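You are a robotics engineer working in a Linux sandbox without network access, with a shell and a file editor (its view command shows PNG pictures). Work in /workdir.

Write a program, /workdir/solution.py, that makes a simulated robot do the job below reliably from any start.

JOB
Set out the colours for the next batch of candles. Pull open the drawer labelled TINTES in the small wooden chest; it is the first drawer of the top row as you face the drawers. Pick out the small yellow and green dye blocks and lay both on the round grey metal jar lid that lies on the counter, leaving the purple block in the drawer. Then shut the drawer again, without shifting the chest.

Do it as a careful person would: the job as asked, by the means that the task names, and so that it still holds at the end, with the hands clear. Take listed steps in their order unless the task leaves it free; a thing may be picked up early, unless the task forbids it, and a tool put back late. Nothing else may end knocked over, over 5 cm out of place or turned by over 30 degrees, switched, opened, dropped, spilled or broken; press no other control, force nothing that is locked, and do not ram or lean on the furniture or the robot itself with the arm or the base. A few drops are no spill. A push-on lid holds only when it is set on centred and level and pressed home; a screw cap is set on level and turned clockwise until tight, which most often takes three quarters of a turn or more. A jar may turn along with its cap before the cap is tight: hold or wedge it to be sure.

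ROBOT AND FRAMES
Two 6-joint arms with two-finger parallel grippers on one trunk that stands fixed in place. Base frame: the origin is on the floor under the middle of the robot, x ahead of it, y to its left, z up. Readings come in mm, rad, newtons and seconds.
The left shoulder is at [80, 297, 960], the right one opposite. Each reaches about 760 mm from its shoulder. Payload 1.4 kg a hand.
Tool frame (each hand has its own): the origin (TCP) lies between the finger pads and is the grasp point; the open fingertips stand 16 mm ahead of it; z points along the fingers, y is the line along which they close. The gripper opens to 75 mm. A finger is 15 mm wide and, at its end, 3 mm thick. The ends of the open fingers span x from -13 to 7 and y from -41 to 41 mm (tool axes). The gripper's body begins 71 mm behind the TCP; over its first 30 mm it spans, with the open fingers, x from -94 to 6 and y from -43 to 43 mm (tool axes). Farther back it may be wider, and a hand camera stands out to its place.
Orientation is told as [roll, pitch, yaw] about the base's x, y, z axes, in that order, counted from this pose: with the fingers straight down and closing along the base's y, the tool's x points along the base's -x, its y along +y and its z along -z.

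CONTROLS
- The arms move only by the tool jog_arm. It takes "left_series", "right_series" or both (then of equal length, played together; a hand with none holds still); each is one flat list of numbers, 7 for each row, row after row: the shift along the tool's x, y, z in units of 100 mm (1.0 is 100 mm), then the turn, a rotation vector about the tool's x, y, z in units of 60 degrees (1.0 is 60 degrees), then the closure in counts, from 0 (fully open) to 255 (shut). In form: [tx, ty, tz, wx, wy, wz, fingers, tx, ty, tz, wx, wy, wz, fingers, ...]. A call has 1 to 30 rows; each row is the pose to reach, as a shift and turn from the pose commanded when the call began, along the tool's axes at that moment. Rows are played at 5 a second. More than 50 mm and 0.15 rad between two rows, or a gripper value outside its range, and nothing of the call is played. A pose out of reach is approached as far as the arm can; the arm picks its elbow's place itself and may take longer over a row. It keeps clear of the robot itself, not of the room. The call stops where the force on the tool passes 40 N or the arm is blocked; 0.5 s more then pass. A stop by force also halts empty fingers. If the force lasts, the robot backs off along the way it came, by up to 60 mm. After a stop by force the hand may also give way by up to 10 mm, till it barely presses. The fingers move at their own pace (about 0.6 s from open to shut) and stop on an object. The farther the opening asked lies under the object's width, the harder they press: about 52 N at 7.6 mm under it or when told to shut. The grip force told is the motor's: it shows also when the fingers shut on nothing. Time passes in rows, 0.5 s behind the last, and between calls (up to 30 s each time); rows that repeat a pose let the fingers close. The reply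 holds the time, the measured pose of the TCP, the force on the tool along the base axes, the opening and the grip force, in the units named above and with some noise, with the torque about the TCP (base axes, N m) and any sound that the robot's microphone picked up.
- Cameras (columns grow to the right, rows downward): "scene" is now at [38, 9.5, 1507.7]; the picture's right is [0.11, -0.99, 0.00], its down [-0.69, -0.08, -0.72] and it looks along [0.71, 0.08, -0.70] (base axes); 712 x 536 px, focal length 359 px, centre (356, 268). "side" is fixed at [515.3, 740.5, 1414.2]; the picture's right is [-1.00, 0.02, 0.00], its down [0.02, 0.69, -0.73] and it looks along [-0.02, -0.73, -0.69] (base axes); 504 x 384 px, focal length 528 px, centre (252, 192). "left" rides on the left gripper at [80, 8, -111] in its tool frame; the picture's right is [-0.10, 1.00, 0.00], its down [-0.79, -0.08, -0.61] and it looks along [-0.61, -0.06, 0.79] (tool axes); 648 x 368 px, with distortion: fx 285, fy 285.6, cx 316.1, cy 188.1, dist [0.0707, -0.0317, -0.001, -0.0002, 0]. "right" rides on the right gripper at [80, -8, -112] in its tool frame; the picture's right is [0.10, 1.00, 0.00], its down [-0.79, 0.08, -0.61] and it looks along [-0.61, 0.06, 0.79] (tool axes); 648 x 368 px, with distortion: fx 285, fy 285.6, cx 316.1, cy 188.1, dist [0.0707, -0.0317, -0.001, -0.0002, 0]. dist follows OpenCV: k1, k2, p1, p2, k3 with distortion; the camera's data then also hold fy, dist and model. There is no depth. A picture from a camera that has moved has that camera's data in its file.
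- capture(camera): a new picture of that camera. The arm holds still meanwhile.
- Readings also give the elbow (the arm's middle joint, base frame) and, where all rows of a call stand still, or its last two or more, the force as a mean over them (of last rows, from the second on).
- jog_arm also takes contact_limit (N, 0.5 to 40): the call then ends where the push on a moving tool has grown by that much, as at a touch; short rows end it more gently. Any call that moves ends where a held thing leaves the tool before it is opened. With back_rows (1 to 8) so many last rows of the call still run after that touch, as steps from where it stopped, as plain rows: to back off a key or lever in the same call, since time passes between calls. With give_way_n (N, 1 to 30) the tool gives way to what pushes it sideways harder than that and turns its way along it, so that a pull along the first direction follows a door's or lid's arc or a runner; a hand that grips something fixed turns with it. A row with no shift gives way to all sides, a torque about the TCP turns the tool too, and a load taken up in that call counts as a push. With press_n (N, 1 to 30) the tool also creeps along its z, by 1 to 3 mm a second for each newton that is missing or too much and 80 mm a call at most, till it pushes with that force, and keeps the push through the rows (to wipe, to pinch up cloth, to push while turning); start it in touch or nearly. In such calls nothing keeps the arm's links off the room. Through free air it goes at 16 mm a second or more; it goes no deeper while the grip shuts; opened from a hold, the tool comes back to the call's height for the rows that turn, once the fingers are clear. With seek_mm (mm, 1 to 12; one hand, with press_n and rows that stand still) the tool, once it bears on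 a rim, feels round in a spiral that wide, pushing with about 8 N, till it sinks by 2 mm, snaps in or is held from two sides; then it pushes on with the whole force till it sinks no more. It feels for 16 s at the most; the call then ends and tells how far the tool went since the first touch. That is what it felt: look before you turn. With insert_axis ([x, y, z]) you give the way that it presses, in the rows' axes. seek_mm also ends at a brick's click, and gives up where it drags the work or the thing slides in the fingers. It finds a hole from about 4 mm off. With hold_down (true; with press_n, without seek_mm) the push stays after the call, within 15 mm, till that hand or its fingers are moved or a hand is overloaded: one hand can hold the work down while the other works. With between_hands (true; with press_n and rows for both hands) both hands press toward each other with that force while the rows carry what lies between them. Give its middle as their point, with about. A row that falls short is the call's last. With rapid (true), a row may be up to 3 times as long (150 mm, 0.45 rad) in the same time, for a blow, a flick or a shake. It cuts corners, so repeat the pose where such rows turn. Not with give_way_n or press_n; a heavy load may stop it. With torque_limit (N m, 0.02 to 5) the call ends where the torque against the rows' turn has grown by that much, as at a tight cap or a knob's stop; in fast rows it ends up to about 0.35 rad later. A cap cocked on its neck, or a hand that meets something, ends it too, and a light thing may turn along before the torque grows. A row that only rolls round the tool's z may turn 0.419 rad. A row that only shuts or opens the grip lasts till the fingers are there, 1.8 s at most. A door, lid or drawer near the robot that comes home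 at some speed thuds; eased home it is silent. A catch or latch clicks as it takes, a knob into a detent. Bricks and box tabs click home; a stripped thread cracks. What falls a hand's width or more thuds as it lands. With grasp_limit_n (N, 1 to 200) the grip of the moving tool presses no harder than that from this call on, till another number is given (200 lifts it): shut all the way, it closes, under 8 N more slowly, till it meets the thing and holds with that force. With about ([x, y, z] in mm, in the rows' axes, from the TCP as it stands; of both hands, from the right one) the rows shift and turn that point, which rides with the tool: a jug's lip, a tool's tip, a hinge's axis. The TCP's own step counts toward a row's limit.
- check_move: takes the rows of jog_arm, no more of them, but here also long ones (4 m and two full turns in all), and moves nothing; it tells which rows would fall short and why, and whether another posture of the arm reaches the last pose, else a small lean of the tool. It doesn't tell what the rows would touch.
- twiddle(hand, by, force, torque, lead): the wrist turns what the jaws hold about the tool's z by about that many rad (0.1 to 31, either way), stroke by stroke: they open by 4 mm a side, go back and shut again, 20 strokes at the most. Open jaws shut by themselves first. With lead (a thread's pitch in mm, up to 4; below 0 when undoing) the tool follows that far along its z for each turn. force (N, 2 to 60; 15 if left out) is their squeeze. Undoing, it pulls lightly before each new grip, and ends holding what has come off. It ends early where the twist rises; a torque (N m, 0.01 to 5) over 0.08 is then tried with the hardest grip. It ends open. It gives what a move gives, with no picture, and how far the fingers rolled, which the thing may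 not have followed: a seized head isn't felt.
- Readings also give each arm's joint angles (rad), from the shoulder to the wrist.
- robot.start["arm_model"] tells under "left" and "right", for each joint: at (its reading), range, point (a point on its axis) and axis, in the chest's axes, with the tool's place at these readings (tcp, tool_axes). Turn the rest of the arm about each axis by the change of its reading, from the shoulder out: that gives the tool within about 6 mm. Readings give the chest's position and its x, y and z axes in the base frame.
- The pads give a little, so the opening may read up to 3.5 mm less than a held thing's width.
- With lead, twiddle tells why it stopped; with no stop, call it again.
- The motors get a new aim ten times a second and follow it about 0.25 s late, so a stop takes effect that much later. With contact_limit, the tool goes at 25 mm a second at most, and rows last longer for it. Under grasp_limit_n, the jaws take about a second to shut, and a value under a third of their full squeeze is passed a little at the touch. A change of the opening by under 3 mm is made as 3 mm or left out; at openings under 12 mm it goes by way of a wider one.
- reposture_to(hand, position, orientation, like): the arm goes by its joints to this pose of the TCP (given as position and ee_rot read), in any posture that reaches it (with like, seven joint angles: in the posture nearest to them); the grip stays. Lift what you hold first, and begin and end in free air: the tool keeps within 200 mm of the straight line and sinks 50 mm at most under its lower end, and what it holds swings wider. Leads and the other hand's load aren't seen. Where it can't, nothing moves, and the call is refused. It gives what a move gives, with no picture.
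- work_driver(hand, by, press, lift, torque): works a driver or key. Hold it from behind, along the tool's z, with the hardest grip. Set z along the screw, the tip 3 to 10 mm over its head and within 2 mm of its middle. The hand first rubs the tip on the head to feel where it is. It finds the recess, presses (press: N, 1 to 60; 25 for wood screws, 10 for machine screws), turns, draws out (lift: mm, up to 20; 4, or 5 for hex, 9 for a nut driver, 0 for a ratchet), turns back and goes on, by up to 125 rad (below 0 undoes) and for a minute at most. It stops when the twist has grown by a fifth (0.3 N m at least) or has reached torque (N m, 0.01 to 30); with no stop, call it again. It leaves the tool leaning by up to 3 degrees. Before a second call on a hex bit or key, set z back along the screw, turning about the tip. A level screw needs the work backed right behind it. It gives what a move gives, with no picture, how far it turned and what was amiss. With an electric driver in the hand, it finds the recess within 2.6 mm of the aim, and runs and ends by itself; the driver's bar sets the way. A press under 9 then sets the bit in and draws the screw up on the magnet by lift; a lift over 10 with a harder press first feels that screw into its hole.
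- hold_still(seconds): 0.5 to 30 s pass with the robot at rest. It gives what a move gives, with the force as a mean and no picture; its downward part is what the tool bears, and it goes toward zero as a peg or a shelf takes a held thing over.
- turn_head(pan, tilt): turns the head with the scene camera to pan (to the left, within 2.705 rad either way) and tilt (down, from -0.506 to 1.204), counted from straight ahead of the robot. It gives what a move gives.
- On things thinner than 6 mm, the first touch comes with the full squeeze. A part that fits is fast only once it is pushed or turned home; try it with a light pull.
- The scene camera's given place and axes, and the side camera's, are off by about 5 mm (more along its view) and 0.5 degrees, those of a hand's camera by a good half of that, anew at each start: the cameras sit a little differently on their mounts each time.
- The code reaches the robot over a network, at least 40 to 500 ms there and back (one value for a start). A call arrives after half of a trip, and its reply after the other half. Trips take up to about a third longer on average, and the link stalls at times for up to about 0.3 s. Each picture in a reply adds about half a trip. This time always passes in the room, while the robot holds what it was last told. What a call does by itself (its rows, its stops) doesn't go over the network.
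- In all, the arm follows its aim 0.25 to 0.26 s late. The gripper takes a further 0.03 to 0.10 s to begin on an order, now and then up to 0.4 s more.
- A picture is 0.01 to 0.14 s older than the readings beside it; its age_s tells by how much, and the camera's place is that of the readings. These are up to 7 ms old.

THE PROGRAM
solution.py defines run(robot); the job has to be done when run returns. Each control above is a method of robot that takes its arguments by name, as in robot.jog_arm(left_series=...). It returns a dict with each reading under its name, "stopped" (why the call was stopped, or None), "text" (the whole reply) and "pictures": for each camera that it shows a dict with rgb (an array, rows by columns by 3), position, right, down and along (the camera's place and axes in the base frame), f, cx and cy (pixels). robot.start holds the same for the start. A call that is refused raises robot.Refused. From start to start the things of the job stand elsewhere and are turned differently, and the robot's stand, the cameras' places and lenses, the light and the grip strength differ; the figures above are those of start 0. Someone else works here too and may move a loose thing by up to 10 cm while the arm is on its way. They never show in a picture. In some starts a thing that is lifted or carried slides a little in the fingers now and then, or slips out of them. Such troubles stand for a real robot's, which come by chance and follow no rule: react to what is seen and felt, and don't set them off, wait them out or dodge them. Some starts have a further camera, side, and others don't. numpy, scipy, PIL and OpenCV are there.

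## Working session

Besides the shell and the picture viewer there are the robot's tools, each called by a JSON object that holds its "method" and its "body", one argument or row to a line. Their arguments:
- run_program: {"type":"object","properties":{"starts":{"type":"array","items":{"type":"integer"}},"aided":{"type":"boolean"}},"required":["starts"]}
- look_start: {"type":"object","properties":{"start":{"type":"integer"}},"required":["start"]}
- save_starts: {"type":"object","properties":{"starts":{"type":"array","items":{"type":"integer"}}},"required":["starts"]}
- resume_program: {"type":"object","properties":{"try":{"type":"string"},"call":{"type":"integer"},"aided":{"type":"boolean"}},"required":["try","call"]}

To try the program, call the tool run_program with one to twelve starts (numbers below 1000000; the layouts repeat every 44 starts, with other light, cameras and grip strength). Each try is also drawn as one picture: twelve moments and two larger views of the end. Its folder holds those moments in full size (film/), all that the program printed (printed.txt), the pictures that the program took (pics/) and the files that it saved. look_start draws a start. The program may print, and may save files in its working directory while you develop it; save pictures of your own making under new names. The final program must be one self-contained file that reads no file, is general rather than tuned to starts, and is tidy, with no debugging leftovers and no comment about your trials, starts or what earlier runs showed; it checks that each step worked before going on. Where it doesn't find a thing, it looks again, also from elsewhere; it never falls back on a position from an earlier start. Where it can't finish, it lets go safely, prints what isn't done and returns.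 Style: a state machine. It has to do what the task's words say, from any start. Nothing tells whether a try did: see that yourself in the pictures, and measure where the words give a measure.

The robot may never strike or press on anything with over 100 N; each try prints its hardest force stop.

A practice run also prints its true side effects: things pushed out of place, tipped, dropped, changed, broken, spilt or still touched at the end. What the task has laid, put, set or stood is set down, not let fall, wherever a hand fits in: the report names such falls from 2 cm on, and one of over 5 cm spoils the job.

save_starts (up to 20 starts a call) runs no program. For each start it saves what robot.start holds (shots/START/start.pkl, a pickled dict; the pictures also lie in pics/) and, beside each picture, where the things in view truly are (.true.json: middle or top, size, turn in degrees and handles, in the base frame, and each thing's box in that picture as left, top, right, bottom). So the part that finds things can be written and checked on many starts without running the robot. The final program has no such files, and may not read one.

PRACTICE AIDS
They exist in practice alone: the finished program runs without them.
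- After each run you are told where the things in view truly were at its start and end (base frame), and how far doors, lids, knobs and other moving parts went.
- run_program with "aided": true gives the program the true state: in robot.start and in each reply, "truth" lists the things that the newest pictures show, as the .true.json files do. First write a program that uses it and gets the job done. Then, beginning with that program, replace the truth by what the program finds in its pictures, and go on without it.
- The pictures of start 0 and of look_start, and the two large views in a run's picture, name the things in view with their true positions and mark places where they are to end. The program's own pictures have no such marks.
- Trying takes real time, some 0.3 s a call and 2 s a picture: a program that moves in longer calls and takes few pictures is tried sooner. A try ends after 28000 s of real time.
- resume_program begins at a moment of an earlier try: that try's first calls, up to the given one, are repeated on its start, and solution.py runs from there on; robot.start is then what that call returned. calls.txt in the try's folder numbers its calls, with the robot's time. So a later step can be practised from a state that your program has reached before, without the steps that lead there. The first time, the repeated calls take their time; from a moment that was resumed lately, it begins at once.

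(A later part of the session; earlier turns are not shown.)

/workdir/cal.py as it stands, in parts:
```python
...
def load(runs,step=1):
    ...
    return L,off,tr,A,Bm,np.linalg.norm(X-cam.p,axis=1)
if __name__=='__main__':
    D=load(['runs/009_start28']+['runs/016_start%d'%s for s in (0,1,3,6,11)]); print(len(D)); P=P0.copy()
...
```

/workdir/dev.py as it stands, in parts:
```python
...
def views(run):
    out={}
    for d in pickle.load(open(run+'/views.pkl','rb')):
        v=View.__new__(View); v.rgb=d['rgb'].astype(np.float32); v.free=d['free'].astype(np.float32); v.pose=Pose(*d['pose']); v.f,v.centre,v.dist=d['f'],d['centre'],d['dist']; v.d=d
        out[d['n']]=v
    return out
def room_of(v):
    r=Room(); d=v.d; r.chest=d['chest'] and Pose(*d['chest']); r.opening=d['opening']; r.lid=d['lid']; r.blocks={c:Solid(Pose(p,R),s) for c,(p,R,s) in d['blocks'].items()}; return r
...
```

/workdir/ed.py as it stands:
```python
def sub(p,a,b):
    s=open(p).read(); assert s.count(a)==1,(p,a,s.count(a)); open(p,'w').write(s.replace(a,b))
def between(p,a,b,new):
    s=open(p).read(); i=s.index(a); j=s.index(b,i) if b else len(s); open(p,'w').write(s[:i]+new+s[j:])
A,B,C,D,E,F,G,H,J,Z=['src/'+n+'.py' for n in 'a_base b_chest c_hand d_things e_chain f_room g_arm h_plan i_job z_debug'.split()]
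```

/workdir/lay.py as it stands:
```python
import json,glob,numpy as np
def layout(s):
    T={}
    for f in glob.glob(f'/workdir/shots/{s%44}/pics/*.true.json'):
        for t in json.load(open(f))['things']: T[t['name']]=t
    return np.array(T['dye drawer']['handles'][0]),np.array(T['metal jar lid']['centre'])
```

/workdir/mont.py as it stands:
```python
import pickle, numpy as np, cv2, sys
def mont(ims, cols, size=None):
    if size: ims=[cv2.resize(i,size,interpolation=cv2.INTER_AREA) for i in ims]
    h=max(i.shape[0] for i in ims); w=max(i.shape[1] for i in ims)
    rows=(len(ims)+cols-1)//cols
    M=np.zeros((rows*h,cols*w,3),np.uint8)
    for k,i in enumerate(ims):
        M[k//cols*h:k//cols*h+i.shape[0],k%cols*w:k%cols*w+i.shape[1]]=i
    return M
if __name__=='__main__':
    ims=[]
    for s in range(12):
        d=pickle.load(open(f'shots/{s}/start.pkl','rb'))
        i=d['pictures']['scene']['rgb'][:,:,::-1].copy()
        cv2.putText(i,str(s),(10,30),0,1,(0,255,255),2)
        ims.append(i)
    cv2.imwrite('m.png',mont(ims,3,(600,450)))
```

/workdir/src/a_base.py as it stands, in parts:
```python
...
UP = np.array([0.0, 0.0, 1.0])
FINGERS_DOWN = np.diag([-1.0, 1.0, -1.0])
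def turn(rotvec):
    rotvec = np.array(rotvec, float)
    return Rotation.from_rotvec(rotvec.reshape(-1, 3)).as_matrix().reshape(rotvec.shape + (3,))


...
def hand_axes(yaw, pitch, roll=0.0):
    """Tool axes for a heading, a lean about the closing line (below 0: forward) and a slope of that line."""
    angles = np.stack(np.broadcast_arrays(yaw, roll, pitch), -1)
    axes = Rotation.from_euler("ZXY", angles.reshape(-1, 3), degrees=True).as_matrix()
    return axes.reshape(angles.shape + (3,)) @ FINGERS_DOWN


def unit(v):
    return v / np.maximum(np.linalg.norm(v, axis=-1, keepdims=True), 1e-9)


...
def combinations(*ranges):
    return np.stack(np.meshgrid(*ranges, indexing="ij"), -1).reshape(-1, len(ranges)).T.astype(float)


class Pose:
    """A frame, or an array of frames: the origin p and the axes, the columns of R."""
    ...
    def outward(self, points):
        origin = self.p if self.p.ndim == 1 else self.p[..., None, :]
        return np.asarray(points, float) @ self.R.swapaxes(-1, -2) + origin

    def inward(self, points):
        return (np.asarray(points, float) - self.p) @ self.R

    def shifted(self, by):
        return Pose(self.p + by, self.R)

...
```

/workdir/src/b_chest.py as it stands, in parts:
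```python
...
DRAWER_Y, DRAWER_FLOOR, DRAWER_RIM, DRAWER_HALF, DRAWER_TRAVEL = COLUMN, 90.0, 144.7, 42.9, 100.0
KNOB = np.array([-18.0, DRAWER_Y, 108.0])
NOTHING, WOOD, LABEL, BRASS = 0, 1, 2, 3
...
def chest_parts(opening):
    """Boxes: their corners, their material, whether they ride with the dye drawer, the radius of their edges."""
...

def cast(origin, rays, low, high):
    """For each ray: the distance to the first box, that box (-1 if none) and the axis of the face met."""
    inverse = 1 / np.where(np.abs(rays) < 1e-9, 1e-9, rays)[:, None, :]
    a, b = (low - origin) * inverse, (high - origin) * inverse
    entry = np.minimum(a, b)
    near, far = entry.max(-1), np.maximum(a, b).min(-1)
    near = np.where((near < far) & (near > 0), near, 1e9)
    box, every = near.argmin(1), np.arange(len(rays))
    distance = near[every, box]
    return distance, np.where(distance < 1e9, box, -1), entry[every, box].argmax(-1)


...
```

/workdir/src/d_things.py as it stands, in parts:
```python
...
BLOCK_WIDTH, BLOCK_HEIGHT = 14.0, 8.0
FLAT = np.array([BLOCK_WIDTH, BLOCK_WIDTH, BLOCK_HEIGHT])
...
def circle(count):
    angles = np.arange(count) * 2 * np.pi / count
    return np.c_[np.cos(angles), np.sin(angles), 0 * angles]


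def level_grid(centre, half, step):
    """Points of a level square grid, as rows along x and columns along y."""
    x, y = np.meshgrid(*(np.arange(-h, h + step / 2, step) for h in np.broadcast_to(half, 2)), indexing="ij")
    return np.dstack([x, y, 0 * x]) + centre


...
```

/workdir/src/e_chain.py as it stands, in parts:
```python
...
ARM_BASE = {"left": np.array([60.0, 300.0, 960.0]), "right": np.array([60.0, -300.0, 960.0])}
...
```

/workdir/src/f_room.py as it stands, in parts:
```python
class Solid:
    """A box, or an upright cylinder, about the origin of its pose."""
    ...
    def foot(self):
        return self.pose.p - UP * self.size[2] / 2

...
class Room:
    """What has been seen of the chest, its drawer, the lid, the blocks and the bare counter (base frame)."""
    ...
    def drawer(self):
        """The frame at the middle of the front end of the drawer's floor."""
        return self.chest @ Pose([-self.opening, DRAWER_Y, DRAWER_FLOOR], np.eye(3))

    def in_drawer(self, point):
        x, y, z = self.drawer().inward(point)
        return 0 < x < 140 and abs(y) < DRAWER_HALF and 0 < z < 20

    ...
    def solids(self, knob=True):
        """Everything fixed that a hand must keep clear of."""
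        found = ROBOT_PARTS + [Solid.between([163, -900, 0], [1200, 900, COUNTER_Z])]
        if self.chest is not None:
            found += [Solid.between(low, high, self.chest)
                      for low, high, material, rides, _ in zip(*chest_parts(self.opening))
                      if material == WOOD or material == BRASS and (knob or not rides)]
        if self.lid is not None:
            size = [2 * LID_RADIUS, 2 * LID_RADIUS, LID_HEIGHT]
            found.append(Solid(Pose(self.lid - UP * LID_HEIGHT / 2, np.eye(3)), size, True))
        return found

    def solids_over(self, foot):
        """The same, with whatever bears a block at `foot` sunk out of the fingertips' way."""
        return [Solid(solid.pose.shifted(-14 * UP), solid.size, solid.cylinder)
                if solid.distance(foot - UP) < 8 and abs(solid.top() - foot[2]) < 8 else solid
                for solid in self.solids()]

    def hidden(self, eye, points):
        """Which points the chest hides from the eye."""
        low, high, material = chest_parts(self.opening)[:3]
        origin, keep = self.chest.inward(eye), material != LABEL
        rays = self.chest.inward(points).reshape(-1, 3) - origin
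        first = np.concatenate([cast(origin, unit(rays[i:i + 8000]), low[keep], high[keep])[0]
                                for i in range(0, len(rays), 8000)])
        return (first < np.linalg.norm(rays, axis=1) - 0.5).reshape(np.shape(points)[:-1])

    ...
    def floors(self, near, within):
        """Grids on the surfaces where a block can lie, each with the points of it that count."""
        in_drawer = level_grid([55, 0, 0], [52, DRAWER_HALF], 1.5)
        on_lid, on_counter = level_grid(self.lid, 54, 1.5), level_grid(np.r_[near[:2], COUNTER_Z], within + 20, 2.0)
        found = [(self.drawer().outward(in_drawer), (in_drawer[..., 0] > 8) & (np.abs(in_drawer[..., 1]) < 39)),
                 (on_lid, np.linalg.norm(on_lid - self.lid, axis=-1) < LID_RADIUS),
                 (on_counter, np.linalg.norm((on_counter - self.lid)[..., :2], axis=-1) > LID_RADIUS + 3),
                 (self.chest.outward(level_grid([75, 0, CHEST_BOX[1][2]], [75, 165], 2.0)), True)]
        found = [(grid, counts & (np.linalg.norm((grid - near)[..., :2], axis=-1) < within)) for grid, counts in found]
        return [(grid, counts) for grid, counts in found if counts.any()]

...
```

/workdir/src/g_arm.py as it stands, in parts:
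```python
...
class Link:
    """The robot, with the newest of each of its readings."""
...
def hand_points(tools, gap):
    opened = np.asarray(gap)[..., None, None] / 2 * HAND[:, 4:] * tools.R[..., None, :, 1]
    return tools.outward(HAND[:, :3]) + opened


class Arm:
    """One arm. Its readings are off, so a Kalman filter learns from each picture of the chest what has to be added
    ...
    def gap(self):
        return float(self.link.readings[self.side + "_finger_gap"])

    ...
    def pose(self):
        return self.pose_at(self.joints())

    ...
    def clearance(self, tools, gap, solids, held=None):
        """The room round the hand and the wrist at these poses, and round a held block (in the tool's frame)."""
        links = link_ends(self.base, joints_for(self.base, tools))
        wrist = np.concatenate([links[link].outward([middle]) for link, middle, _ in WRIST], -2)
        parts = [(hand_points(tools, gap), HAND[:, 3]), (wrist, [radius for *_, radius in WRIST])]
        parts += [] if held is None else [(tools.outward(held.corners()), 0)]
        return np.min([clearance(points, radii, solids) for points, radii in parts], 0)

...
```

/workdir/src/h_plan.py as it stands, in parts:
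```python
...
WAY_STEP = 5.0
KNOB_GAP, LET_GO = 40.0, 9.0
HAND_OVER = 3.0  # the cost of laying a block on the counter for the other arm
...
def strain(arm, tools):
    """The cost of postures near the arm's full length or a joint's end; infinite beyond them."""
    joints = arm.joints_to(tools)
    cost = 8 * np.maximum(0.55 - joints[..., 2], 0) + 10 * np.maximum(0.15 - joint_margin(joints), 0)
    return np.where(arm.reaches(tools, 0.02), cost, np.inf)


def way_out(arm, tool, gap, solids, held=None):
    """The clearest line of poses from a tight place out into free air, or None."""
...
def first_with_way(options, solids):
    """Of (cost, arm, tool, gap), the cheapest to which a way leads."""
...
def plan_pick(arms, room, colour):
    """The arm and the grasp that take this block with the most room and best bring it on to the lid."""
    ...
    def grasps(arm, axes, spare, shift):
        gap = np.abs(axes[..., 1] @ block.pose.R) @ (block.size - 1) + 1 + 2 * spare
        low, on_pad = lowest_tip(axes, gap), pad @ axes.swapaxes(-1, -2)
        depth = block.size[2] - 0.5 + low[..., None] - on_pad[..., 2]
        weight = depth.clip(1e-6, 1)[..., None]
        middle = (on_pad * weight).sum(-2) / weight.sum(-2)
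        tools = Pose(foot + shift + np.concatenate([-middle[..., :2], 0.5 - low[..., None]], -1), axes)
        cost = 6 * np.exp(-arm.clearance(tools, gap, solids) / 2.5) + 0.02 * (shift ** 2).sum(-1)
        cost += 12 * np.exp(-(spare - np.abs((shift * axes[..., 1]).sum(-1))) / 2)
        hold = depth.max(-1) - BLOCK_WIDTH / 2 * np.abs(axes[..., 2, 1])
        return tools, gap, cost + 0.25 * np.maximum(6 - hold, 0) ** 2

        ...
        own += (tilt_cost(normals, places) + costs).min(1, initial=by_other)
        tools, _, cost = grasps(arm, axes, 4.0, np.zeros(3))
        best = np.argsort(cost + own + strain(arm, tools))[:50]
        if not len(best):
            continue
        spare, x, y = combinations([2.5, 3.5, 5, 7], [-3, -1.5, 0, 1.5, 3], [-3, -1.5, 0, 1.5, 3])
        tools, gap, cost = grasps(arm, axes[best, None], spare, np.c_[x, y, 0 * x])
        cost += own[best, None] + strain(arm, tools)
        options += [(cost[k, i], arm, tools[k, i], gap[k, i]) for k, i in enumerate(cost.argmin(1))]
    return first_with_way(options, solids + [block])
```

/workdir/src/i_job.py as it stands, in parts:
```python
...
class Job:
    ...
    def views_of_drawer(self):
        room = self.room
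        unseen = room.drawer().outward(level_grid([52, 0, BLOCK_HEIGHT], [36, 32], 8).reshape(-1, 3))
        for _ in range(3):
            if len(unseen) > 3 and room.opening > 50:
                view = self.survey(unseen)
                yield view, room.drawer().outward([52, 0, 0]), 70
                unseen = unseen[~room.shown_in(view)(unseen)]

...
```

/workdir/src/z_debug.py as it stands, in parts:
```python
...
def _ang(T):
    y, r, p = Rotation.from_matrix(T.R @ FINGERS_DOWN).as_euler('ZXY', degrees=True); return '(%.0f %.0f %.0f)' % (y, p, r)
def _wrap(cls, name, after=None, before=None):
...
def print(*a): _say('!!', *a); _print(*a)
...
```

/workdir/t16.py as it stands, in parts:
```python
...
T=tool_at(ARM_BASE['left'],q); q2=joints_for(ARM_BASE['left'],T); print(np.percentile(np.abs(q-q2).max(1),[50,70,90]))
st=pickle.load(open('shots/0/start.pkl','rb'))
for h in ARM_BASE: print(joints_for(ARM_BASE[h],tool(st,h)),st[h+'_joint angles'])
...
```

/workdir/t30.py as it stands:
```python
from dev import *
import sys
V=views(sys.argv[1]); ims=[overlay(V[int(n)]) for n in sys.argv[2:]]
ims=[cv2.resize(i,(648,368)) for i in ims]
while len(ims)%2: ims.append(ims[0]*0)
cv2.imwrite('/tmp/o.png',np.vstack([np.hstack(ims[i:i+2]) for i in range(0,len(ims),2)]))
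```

View /workdir/runs/019_start12/film.png

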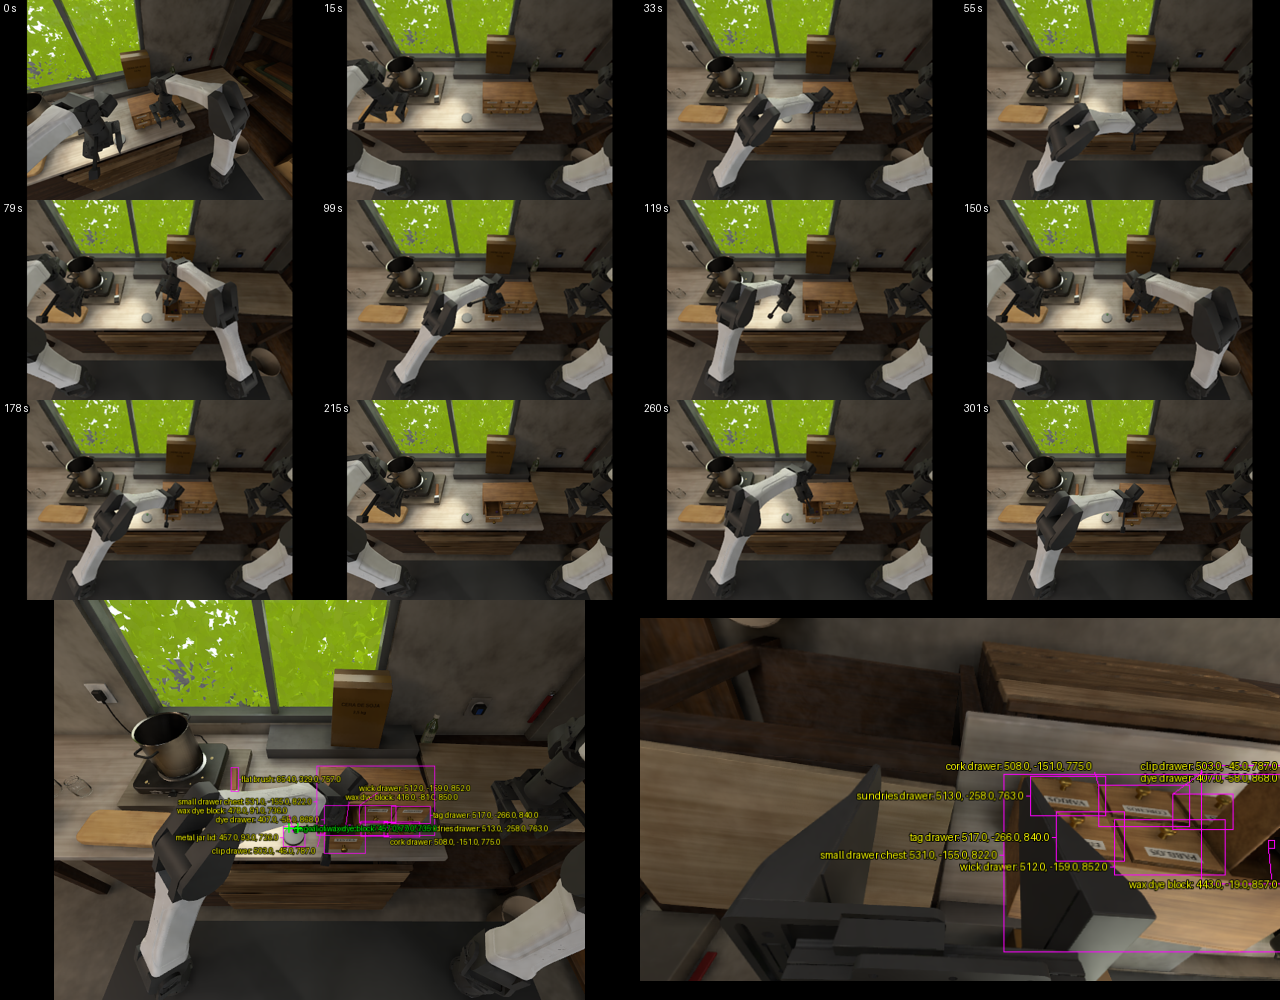

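```bash
cd /workdir && awk '/call 131 /{f=1} f' runs/019_start12/events.txt | cut -c1-210 | grep -v "^!! RECOVER\|^== recover" | head -24; grep "fit_block\|plan_\|^==" runs/019_start12/events.txt | head -24; python3 t30.py runs/019_start12 69 110 119 132
```

```text
      call 131 t 279.5 l 1 rows F [-1.9  1.5  2.2] gap 29.1  
    settle miss [-1.4  0.7 -0.6] calls 3
   look 132 l [-19.8 144.9 110.8] (-2 -45 0) n 42 0.89 ride 36/48 corr [0.2 0.2 0.1] 0.1 deg op 100.4 
     fit_block none
      rows l clear [ 2  1 -2 -1 -2] min -1.8 at [-15.9 141.7 101.9]
      call 133 t 282.0 l 5 rows F [-4.6  4.2  0. ] gap 29.1  
    follow miss [-0.1 -0.4  3. ] calls 1
      call 134 t 288.8 l 6 rows F [-2.6  2.   1.9] gap 17.1  
    grip (0, 30) -> 17.1
      rows l clear [-2 -2 -1  0  1  2  4  2  6 11 13 17 23 27 31 34 35] min -1.9 at [-19.  145.2 112.9]
      call 135 t 293.2 l 17 rows F [  4.9  -5.6 -13.2] gap 17.1  
    follow miss [-17.6   4.8 -46.9] calls 1
== lay_block yellow call 135 t 293.2
  plan_laying left c1.0 [430.  101.6 751.2] (-100 -40 0) g23 n11
      rows l clear [ 1  2  4  6  9 12 14 18 20 23 25 27 28 28 30 33] min 0.8 at [-55.5 169.8 144.4]
!! LAY_BLOCK: jog_arm was refused: row 1 steps farther than a row can; nothing moved
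      rows l clear [ 0  2  6 12 17 23 28 32 33 34] min -0.1 at [-54.7 165.4 157.9]
      rows l clear [ 0  2  6 12 17 23 28 32 33 34] min -0.1 at [-54.7 165.4 157.9]
      rows l clear [ 0  2  6 12 17 23 28 32 33 34] min -0.1 at [-54.7 165.4 157.9]
      rows l clear [ 0  2  6 12 17 23 28 32 33 34] min -0.1 at [-54.7 165.4 157.9]
      rows l clear [ 0  2  6 12 17 23 28 32 33 34] min -0.1 at [-54.7 165.4 157.9]
      rows l clear [ 0  2  6 12 17 23 28 32 33 34] min -0.1 at [-54.7 165.4 157.9]
      rows l clear [ 0  2  6 12 17 23 28 32 33 34] min -0.1 at [-54.7 165.4 157.9]
      rows l clear [ 0  2  6 12 17 23 28 32 33 34] min -0.1 at [-54.7 165.4 157.9]
== find_things green call 0 t 0.0
== open_drawer green call 6 t 9.7
  plan_knob left c0.2 [443.7 -76.1 833.7] (-0 -45 0) g40 n11
== find_block green call 33 t 58.4
     fit_block green [422.1 -75.4 814. ] yaw 21 h 8 fill 0.69
     fit_block yellow [459.7 -47.5 814. ] yaw 9 h 8 fill 0.74
     fit_block purple [434.  -99.4 814. ] yaw 39 h 8 fill 0.78
== pick_block green call 38 t 74.6
  plan_pick left c1.7 [421.4 -71.8 827.8] (-79 -20 0) g30 n11
     fit_block none
     fit_block none
     fit_block none
== lay_block green call 55 t 112.3
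  plan_laying left c0.5 [444.3  90.1 750.8] (-30 -15 0) g23 n11
== find_block green call 63 t 131.2
     fit_block green [450.3  87.3 736.2] yaw 60 h 8 fill 0.79
== find_block yellow call 64 t 131.2
     fit_block yellow [463.9 -47.6 814. ] yaw 6 h 8 fill 0.57
     fit_block yellow [460.9 -48.  814. ] yaw 9 h 8 fill 0.73
     fit_block purple [435.2 -99.4 814. ] yaw 39 h 8 fill 0.86
== pick_block yellow call 69 t 150.0
  plan_pick left c11.3 [454.1 -47.9 826.9] (-1 -40 0) g30 n20
     fit_block yellow [460.6 -47.5 814. ] yaw 9 h 8 fill 0.26
     fit_block none
```

View /tmp/o.png

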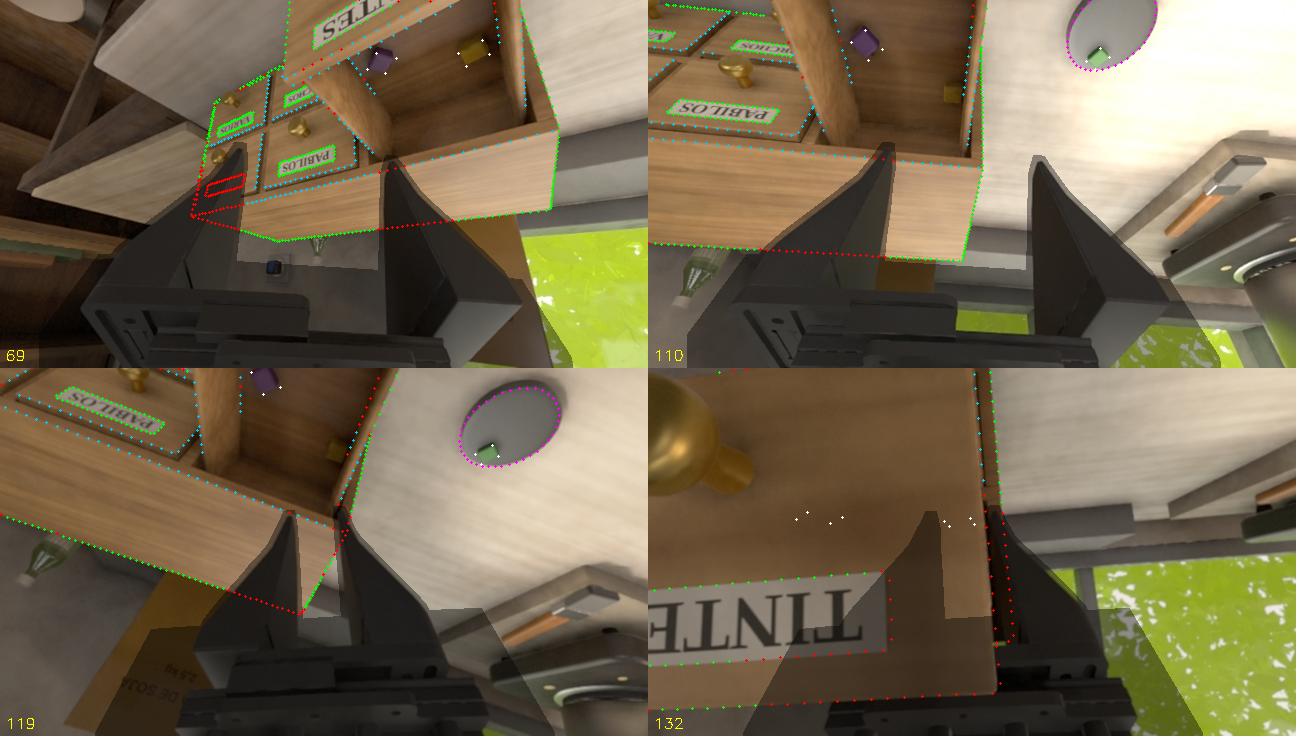

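```bash
cd /workdir && head -12 runs/019_start12/events.txt | cut -c1-200; cat > t52.py <<'E'
from dev import *
import sys,os
for run in sorted(glob.glob('runs/01[3-9]_*')+glob.glob('runs/0[2-9]*')):
    if len(sys.argv)>1 and not any(a in run for a in sys.argv[1:]): continue
    if not os.path.exists(run+'/views.pkl'): continue
    L=pickle.load(open(run+'/views.pkl','rb')); seen={}; lids=[]
    for d in L:
        if d['chest'] is None: continue
        v=type('V',(),{})(); v.d=d; r=room_of(v)
        if r.lid is not None:
            q=r.chest.inward(r.lid)[:2]
            if not lids or np.linalg.norm(q-lids[-1])>9: lids.append(q.round())
        for c,b in r.blocks.items():
            if r.in_drawer(b.pose.p):
                q=r.drawer().inward(b.pose.p)[:2]
                if np.linalg.norm(q-{'yellow':(40.4,24),'green':(52.4,0),'purple':(64.4,-24)}[c])>7 and (c not in seen or np.linalg.norm(q-seen[c][-1][1])>7): seen.setdefault(c,[]).append((d['n'],q.round()))
    print(run[5:],seen or '', lids if len(lids)>1 else '')
E
python3 t52.py
```

```text
== find_things green call 0 t 0.0
      call 1 t 4.1 l 17 rows F [4.  0.5 1. ] gap 75.0  
      call 2 t 8.2 r 16 rows F [ 1.1 -1.8 -0.3] gap 75.0  
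   scene True 513 0.96 [450.5 -76.1 828. ] op 0.4
     lid True [430.9  89.2 732. ] 0.60 1.00
   look 5 l [-194.3  560.7  283.3] (-1 -0 1) n 112 0.82 ride 23/26 corr [-24.   -4.2   3.8] 1.5 deg op -0.3 
   look 6 r [-204.2 -263.   282.2] (4 -2 -1) n 261 0.86 ride 59/64 corr [-27.1  -4.2   0.8] 4.5 deg op -0.2 
== open_drawer green call 6 t 9.7
  plan_knob left c0.2 [443.7 -76.1 833.7] (-0 -45 0) g40 n11
      call 7 t 17.7 l 3 rows F [2.2 0.6 1.2] gap 40.0  
    grip (40.0,) -> 40.0
      rows l clear [60 60 60 60 60 60 60 60 60 60 60 60 60 60 60 60] min 60.0 at [-189.4  560.7  282.3]
016_start0  
016_start1  
016_start11  
016_start23  
016_start3  [array([  5., 364.]), array([ 13., 357.]), array([  7., 364.]), array([ 13., 357.]), array([  8., 367.])]
016_start6  
017_start1  
017_start23  
017_start3  [array([  5., 364.]), array([ 10., 373.])]
017_start6  [array([ 92., 382.]), array([ 82., 383.])]
018_start13  
018_start17  
018_start18  
018_start27  
018_start29  
018_start30  
018_start31  
018_start37  
018_start42  [array([119., 314.]), array([130., 322.]), array([118., 314.])]
018_start43  
018_start7  
018_start9  
019_start10  
019_start12 {'yellow': [(44, array([89., 29.]))]} [array([-38., 273.]), array([-26., 277.])]
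019_start14  
019_start15  
019_start16  
019_start19  
019_start20  
019_start21  
019_start27  [array([104., 378.]), array([120., 382.]), array([103., 376.])]
019_start31  
019_start4  
019_start8  
```

```bash
cd /workdir && python3 - <<'E'
from ed import *
sub(B,'''def cast(origin, rays, low, high):''','''def chest_boxes(opening, knob=True):
    """Low and high corners of the solid parts, with the dye drawer's hollow cut out of the body."""
    left, right = DRAWER_Y + 49, DRAWER_Y - 49
    body = [((0, -165, 0), (150, 165, 86)), ((0, -165, 154), (150, 165, 162)), ((134, -165, 0), (150, 165, 162)),
            ((0, -165, 0), (150, right, 162)), ((0, left, 0), (150, 165, 162))]
    rest = [(low, high) for low, high, material, rides, _ in zip(*chest_parts(opening))
            if material == WOOD or material == BRASS and (knob or not rides)]
    return np.array(body + rest[1:]).swapaxes(0, 1)


def cast(origin, rays, low, high):''')
between(F,'''            found += [Solid.between(low, high, self.chest)
''','''        if self.lid is not None:
            size''','''            found += [Solid.between(low, high, self.chest) for low, high in zip(*chest_boxes(self.opening, knob))]
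''')
between(F,'''        low, high, material = chest_parts(self.opening)[:3]''','''        return (first <''','''        origin, boxes = self.chest.inward(eye), chest_boxes(self.opening)
        rays = self.chest.inward(points).reshape(-1, 3) - origin
        first = np.concatenate([cast(origin, unit(rays[i:i + 8000]), *boxes)[0] for i in range(0, len(rays), 8000)])
''')
sub(F,'level_grid([55, 0, 0], [52, DRAWER_HALF], 1.5)','level_grid([66, 0, 0], [63, DRAWER_HALF], 1.5)')
sub(J,'level_grid([52, 0, BLOCK_HEIGHT], [36, 32], 8)','level_grid([60, 0, BLOCK_HEIGHT], [44, 32], 8)')
sub(J,'yield view, room.drawer().outward([52, 0, 0]), 70','yield view, room.drawer().outward([60, 0, 0]), 75')
sub(H,'''        cost = 6 * np.exp(-arm.clearance(tools, gap, solids) / 2.5) + 0.02 * (shift ** 2).sum(-1)
''','''        free = arm.clearance(tools, gap, solids)
        across = np.linspace(-0.5, 0.5, 13)[:, None] * (gap[..., None] * axes[..., 1])[..., None, :]
        hemmed_in = (free < LEAST_ROOM) | (clearance(tools.outward([[0, 0, 12]]) + across, 0, solids) < 0)
        cost = 6 * np.exp(-free / 2.5) + 0.02 * (shift ** 2).sum(-1) + 100 * hemmed_in
''')
sub(H,'''for k, i in enumerate(cost.argmin(1))]
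    return first_with_way(options, solids + [block])
''','''for k, i in enumerate(cost.argmin(1))]
    return first_with_way([option for option in options if option[0] < 40], solids + [block])


def plan_drag(arms, room, colour):
    """How to draw a hemmed-in block into the open with the fingertips on its top: a plan and the stroke."""
    block = room.blocks[colour]
    solids = room.solids_over(block.foot()) + [other for other in room.blocks.values() if other is not block]
    strokes = np.concatenate([length * circle(16) for length in (15, 25, 35)])
    path = block.pose.p + np.linspace(0, 1, 8)[:, None, None] * strokes
    free = clearance(path[..., None, :], 0, solids)
    airy = clearance(path[-1][:, None] + np.outer([10, 35, 60], UP), 0, solids)
    stroke = strokes[np.where(free.min(0) > min(free[0, 0], 11) - 0.5, airy, -1).argmax()]
    axes = hand_axes(*combinations(range(-120, 121, 10), range(-65, 11, 5), range(-30, 31, 10)))
    tips = hand_points(Pose(np.zeros(3), axes), DRAG_GAP)[:, :40]
    lowest = tips[np.arange(len(tips)), tips[..., 2].argmin(1)]
    top, options = block.foot() + UP * block.size[2], []
    for arm in arms:
        for off in (0.0, 2.5, 5.0):
            tools = Pose(top + off * unit(stroke) - lowest, axes)
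            tools = tools[np.isfinite(strain(arm, tools) + strain(arm, tools.shifted(stroke)))]
            swept = tools.shifted(np.linspace(0, 1, 3)[:, None, None] * stroke)
            free = arm.clearance(swept, DRAG_GAP, solids).min(0)
            cost = 6 * np.exp(-free / 3) + 0.3 * off + strain(arm, swept).max(0) + 1 - tools.R[:, 2, 2] ** 2
            options += [(cost[k], arm, tools[k], DRAG_GAP) for k in np.flatnonzero(free > LEAST_ROOM - 1)]
    return first_with_way(options, solids), stroke
''')
sub(H,'KNOB_GAP, LET_GO = 40.0, 9.0','LEAST_ROOM = 1.5  # mm round the hand where it takes a block\nKNOB_GAP, DRAG_GAP, LET_GO = 40.0, 4.0, 9.0')
E
cat > t53.py <<'E'
from dev import *
from lay import layout
import sys
class Rb: start=pickle.load(open('shots/0/start.pkl','rb'))
def setup(s,op=97):
    k,l=layout(s); room=Room(); room.chest=Pose(k-KNOB,np.eye(3)); room.opening=op; room.lid=l+UP*6; room.bare=np.full(room.counter.shape[:2],100,np.float32)
    link=Link(Rb); return room,[Arm(link,room,side) for side in ARM_BASE]
def put(room,c,x,y,yaw): room.blocks[c]=Solid(room.drawer()@Pose([x,y,4],turn(UP*np.radians(yaw))),FLAT)
def ang(T):
    y, r, p = Rotation.from_matrix(T.R @ FINGERS_DOWN).as_euler('ZXY', degrees=True); return '(%.0f %.0f %.0f)' % (y, p, r)
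def show(room,p,c):
    b=room.blocks[c]; S=room.solids_over(b.foot())+[o for o in room.blocks.values() if o is not b]
    return '%s c%.1f %s g%.0f free %.1f'%(p.arm.side[0],p.cost,ang(p.way[0]),p.gap,p.arm.clearance(p.way[0],p.gap,S))
if __name__=='__main__':
  for s in map(int,sys.argv[1:]):
    room,arms=setup(s); print('layout',s,room.chest.p)
    for x,y in [(14,33),(14,0),(14,-33),(50,33),(50,-33),(88,28),(88,0),(88,-30),(100,33),(100,0),(106,-20),(110,0),(110,30)]:
        room.blocks={}; put(room,'purple',64.4,-24,39) if (x,y)!=(50,-33) else 0; put(room,'yellow',x,y,8); t=time.time()
        p=plan_pick(arms,room,'yellow'); t1=time.time()-t
        if p: print((x,y),'pick',show(room,p,'yellow'),'%.1fs'%t1)
        else:
            p,st=plan_drag(arms,room,'yellow'); print((x,y),'DRAG',st,p and show(room,p,'yellow'),'%.1fs'%(time.time()-t-t1))
E
(python3 t53.py 12 > /tmp/a.txt & python3 t53.py 31 > /tmp/b.txt; wait; cat /tmp/a.txt /tmp/b.txt)
```

```text
layout 12 [ 496.   -180.33  720.  ]
(14, 33) DRAG [ 24.75 -24.75   0.  ] None 5.3s
(14, 0) DRAG [25.  0.  0.] r c2.8 (-0 -10 0) g4 free 3.8 6.1s
(14, -33) DRAG [17.68 17.68  0.  ] l c4.3 (-110 -45 -0) g4 free 2.8 6.0s
(50, 33) pick r c3.0 (88 -40 0) g30 free 4.5 3.9s
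(50, -33) pick r c2.9 (88 0 0) g30 free 5.0 3.7s
(88, 28) pick l c10.3 (18 -50 8) g22 free 2.1 3.6s
(88, 0) pick l c3.3 (3 -45 -4) g26 free 5.6 3.6s
(88, -30) DRAG [-13.39  32.34   0.  ] l c4.3 (-10 -45 0) g4 free 1.3 5.3s
(100, 33) DRAG [-32.34 -13.39   0.  ] l c4.9 (-80 -10 30) g4 free 2.4 2.6s
(100, 0) DRAG [-32.34  13.39   0.  ] l c3.2 (-90 -20 30) g4 free 3.1 2.8s
(106, -20) DRAG [-24.75  24.75   0.  ] r c5.8 (80 -25 -30) g4 free 1.3 2.5s
(110, 0) DRAG [-32.34  13.39   0.  ] None 2.2s
(110, 30) DRAG [-32.34 -13.39   0.  ] None 2.3s
layout 31 [ 646.   -180.33  720.  ]
(14, 33) DRAG [ 24.75 -24.75   0.  ] None 2.5s
(14, 0) DRAG [25.  0.  0.] None 2.5s
(14, -33) DRAG [17.68 17.68  0.  ] None 2.9s
(50, 33) pick r c8.6 (88 -50 -4) g31 free 2.0 2.6s
(50, -33) DRAG [ 9.57 23.1   0.  ] r c3.7 (-10 -35 0) g4 free 3.6 3.0s
(88, 28) pick r c12.5 (18 -50 8) g22 free 2.1 2.7s
(88, 0) pick r c5.6 (3 -50 -4) g30 free 4.2 2.6s
(88, -30) DRAG [-13.39  32.34   0.  ] r c4.3 (-10 -45 0) g4 free 1.3 2.7s
(100, 33) DRAG [-32.34 -13.39   0.  ] r c5.4 (-80 -10 30) g4 free 2.4 2.2s
(100, 0) DRAG [-32.34  13.39   0.  ] r c4.1 (-80 -20 30) g4 free 3.6 2.3s
(106, -20) DRAG [-24.75  24.75   0.  ] r c5.8 (80 -25 -30) g4 free 1.3 1.9s
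(110, 0) DRAG [-32.34  13.39   0.  ] None 1.5s
(110, 30) DRAG [-32.34 -13.39   0.  ] None 1.4s
```

```bash
cd /workdir && cat > t54.py <<'E'
from t53 import *
import dev
G=dev.__dict__; f0=G['first_with_way']
def f(options,solids):
    o=sorted(options,key=lambda o:o[0]); print(' options',len(o))
    for c,arm,T,g in o[:12]: print('   ',arm.side,round(c,1),ang(T),arm.clearance(T,g,solids).round(1), way_out(arm,T,g,solids) is not None)
    return f0(options,solids)
G['first_with_way']=f
room,arms=setup(int(sys.argv[1])); room.blocks={}; put(room,'purple',64.4,-24,39); put(room,'yellow',float(sys.argv[2]),float(sys.argv[3]),8)
plan_drag(arms,room,'yellow')
E
python3 t54.py 12 14 33; python3 t54.py 31 14 0;  python3 t54.py 12 110 0
```

```text
 options 0
 options 0
 options 0
```

```bash
cd /workdir && python3 - <<'E'
from ed import *
between(H,'def plan_drag(',None,'''def plan_drag(arms, room, colour):
    """How to draw a hemmed-in block into the open with the fingertips on its top: a plan and the stroke, or None."""
    block = room.blocks[colour]
    solids = room.solids_over(block.foot()) + [other for other in room.blocks.values() if other is not block]
    strokes = np.concatenate([length * circle(16) for length in (12, 22, 32)])
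    path = block.pose.p + np.linspace(0, 1, 8)[:, None, None] * strokes
    free = clearance(path[..., None, :], 0, solids)
    airy = clearance(path[..., None, :] + np.outer([10, 35, 60], UP), 0, solids)
    useful = (free.min(0) > min(free[0, 0], 11) - 0.5) & (airy[-1] > airy[0] + 4)
    if not useful.any():
        return None
    strokes, airy = strokes[useful], airy[-1, useful]
    *angles, off = combinations(range(-120, 121, 10), range(-65, 16, 5), range(-30, 31, 10), [0, 5])
    axes = hand_axes(*angles)
    tips = hand_points(Pose(np.zeros(3), axes), DRAG_GAP)[:, :40]
    on_top = block.foot() + UP * block.size[2] + off[:, None] * unit(strokes[airy.argmax()])
    every, options = Pose(on_top - tips[np.arange(len(tips)), tips[..., 2].argmin(1)], axes), []
    for arm in arms:
        cost = strain(arm, every) + 0.3 * off + 1 - axes[:, 2, 2] ** 2
        tools, cost = every[np.isfinite(cost)], cost[np.isfinite(cost)]
        best = np.argsort(cost + 6 * np.exp(-arm.clearance(tools, DRAG_GAP, solids) / 3))[:60]
        swept = tools[best].shifted(np.linspace(0, 1, 3)[:, None, None, None] * strokes[:, None])
        free = arm.clearance(swept, DRAG_GAP, solids).min(0)
        cost = cost[best] + 6 * np.exp(-free / 3) + strain(arm, swept[-1]) - 0.1 * airy[:, None]
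        options += [(cost[i, k], arm, swept[0, i, k], strokes[i]) for i, k in np.argwhere(free > LEAST_ROOM - 1)]
    for cost, arm, tool, stroke in sorted(options, key=lambda option: option[0])[:40]:
        plan = first_with_way([(cost, arm, tool, DRAG_GAP)], solids)
        if plan is not None:
            return plan, stroke
    return None
''')
sub('t53.py',"p,st=plan_drag(arms,room,'yellow');","p,st=plan_drag(arms,room,'yellow') or (None,None);")
E
(python3 t53.py 12 > /tmp/a.txt & python3 t53.py 31 > /tmp/b.txt; wait; cat /tmp/a.txt /tmp/b.txt)
```

```text
layout 12 [ 496.   -180.33  720.  ]
(14, 33) DRAG [ 8.49 -8.49  0.  ] r c1.9 (90 -40 20) g4 free 4.0 2.6s
(14, 0) DRAG [8.49 8.49 0.  ] r c-0.7 (-0 -5 0) g4 free 5.4 3.2s
(14, -33) DRAG [15.56 15.56  0.  ] l c1.8 (-110 -45 -0) g4 free 2.8 2.4s
(50, 33) pick r c3.0 (88 -40 0) g30 free 4.5 3.6s
(50, -33) pick r c2.9 (88 0 0) g30 free 5.0 3.8s
(88, 28) pick l c10.3 (18 -50 8) g22 free 2.1 3.7s
(88, 0) pick l c3.3 (3 -45 -4) g26 free 5.6 3.7s
(88, -30) DRAG [-8.42 20.33  0.  ] r c0.8 (90 -10 -20) g4 free 3.0 2.1s
(100, 33) DRAG [-29.56 -12.25   0.  ] l c2.2 (-80 -10 30) g4 free 2.4 3.8s
(100, 0) DRAG [-29.56  12.25   0.  ] l c0.9 (-80 -20 30) g4 free 1.9 1.4s
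(106, -20) DRAG [-20.33   8.42   0.  ] r c3.9 (80 -25 -30) g4 free 2.4 1.0s
(110, 0) DRAG None None 0.8s
(110, 30) DRAG None None 0.7s
layout 31 [ 646.   -180.33  720.  ]
(14, 33) DRAG None None 1.3s
(14, 0) DRAG None None 2.1s
(14, -33) DRAG None None 1.4s
(50, 33) pick r c8.6 (88 -50 -4) g31 free 2.0 2.9s
(50, -33) DRAG [ 0. 12.  0.] r c-0.3 (90 -5 -20) g4 free 5.1 2.3s
(88, 28) pick r c12.5 (18 -50 8) g22 free 2.1 2.6s
(88, 0) pick r c5.6 (3 -50 -4) g30 free 4.2 2.8s
(88, -30) DRAG [-8.42 20.33  0.  ] r c1.4 (80 -15 -30) g4 free 2.5 1.4s
(100, 33) DRAG [-29.56 -12.25   0.  ] r c2.8 (-80 -10 30) g4 free 2.4 1.7s
(100, 0) DRAG [-12.   0.   0.] r c1.2 (80 -25 -30) g4 free 3.7 2.2s
(106, -20) DRAG [-20.33   8.42   0.  ] r c3.9 (80 -25 -30) g4 free 2.4 1.4s
(110, 0) DRAG None None 1.1s
(110, 30) DRAG None None 0.9s
```

```bash
cd /workdir && python3 - <<'E'
from ed import *
sub(H,'range(-65, 16, 5), range(-30, 31, 10), [0, 5])','range(-65, 16, 5), range(-48, 49, 8), [0, 5])')
sub('t53.py',"[(14,33),(14,0),(14,-33),(50,33),(50,-33),(88,28),(88,0),(88,-30),(100,33),(100,0),(106,-20),(110,0),(110,30)]","[(100,33),(100,0),(106,-20),(106,30),(110,0),(110,30),(110,-30),(114,0),(114,25),(118,0),(118,-25)]")
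E
(python3 t53.py 12 > /tmp/a.txt & python3 t53.py 31 > /tmp/b.txt; wait; cat /tmp/a.txt /tmp/b.txt)
```

```text
layout 12 [ 496.   -180.33  720.  ]
(100, 33) DRAG [-11.09  -4.59   0.  ] l c2.6 (-80 -10 32) g4 free 4.4 5.1s
(100, 0) DRAG [-29.56  12.25   0.  ] l c1.5 (-90 -15 32) g4 free 1.3 3.9s
(106, -20) DRAG [-22.   0.   0.] r c3.3 (90 -10 -32) g4 free 2.4 3.2s
(106, 30) DRAG [-22.   0.   0.] l c4.5 (-100 0 32) g4 free 1.3 6.6s
(110, 0) DRAG None None 2.7s
(110, 30) DRAG None None 1.2s
(110, -30) DRAG None None 1.2s
(114, 0) DRAG None None 1.2s
(114, 25) DRAG None None 1.0s
(118, 0) DRAG None None 1.1s
(118, -25) DRAG None None 1.0s
layout 31 [ 646.   -180.33  720.  ]
(100, 33) DRAG [-11.09  -4.59   0.  ] r c2.6 (-80 -10 32) g4 free 4.4 2.4s
(100, 0) DRAG [-29.56  12.25   0.  ] r c1.5 (80 -30 -24) g4 free 2.9 2.8s
(106, -20) DRAG [-22.   0.   0.] r c3.3 (90 -10 -32) g4 free 2.4 2.0s
(106, 30) DRAG [-22.   0.   0.] r c4.6 (-90 -5 32) g4 free 1.9 2.1s
(110, 0) DRAG None None 1.5s
(110, 30) DRAG None None 1.3s
(110, -30) DRAG None None 1.4s
(114, 0) DRAG None None 1.5s
(114, 25) DRAG None None 1.3s
(118, 0) DRAG None None 1.2s
(118, -25) DRAG None None 1.4s
```

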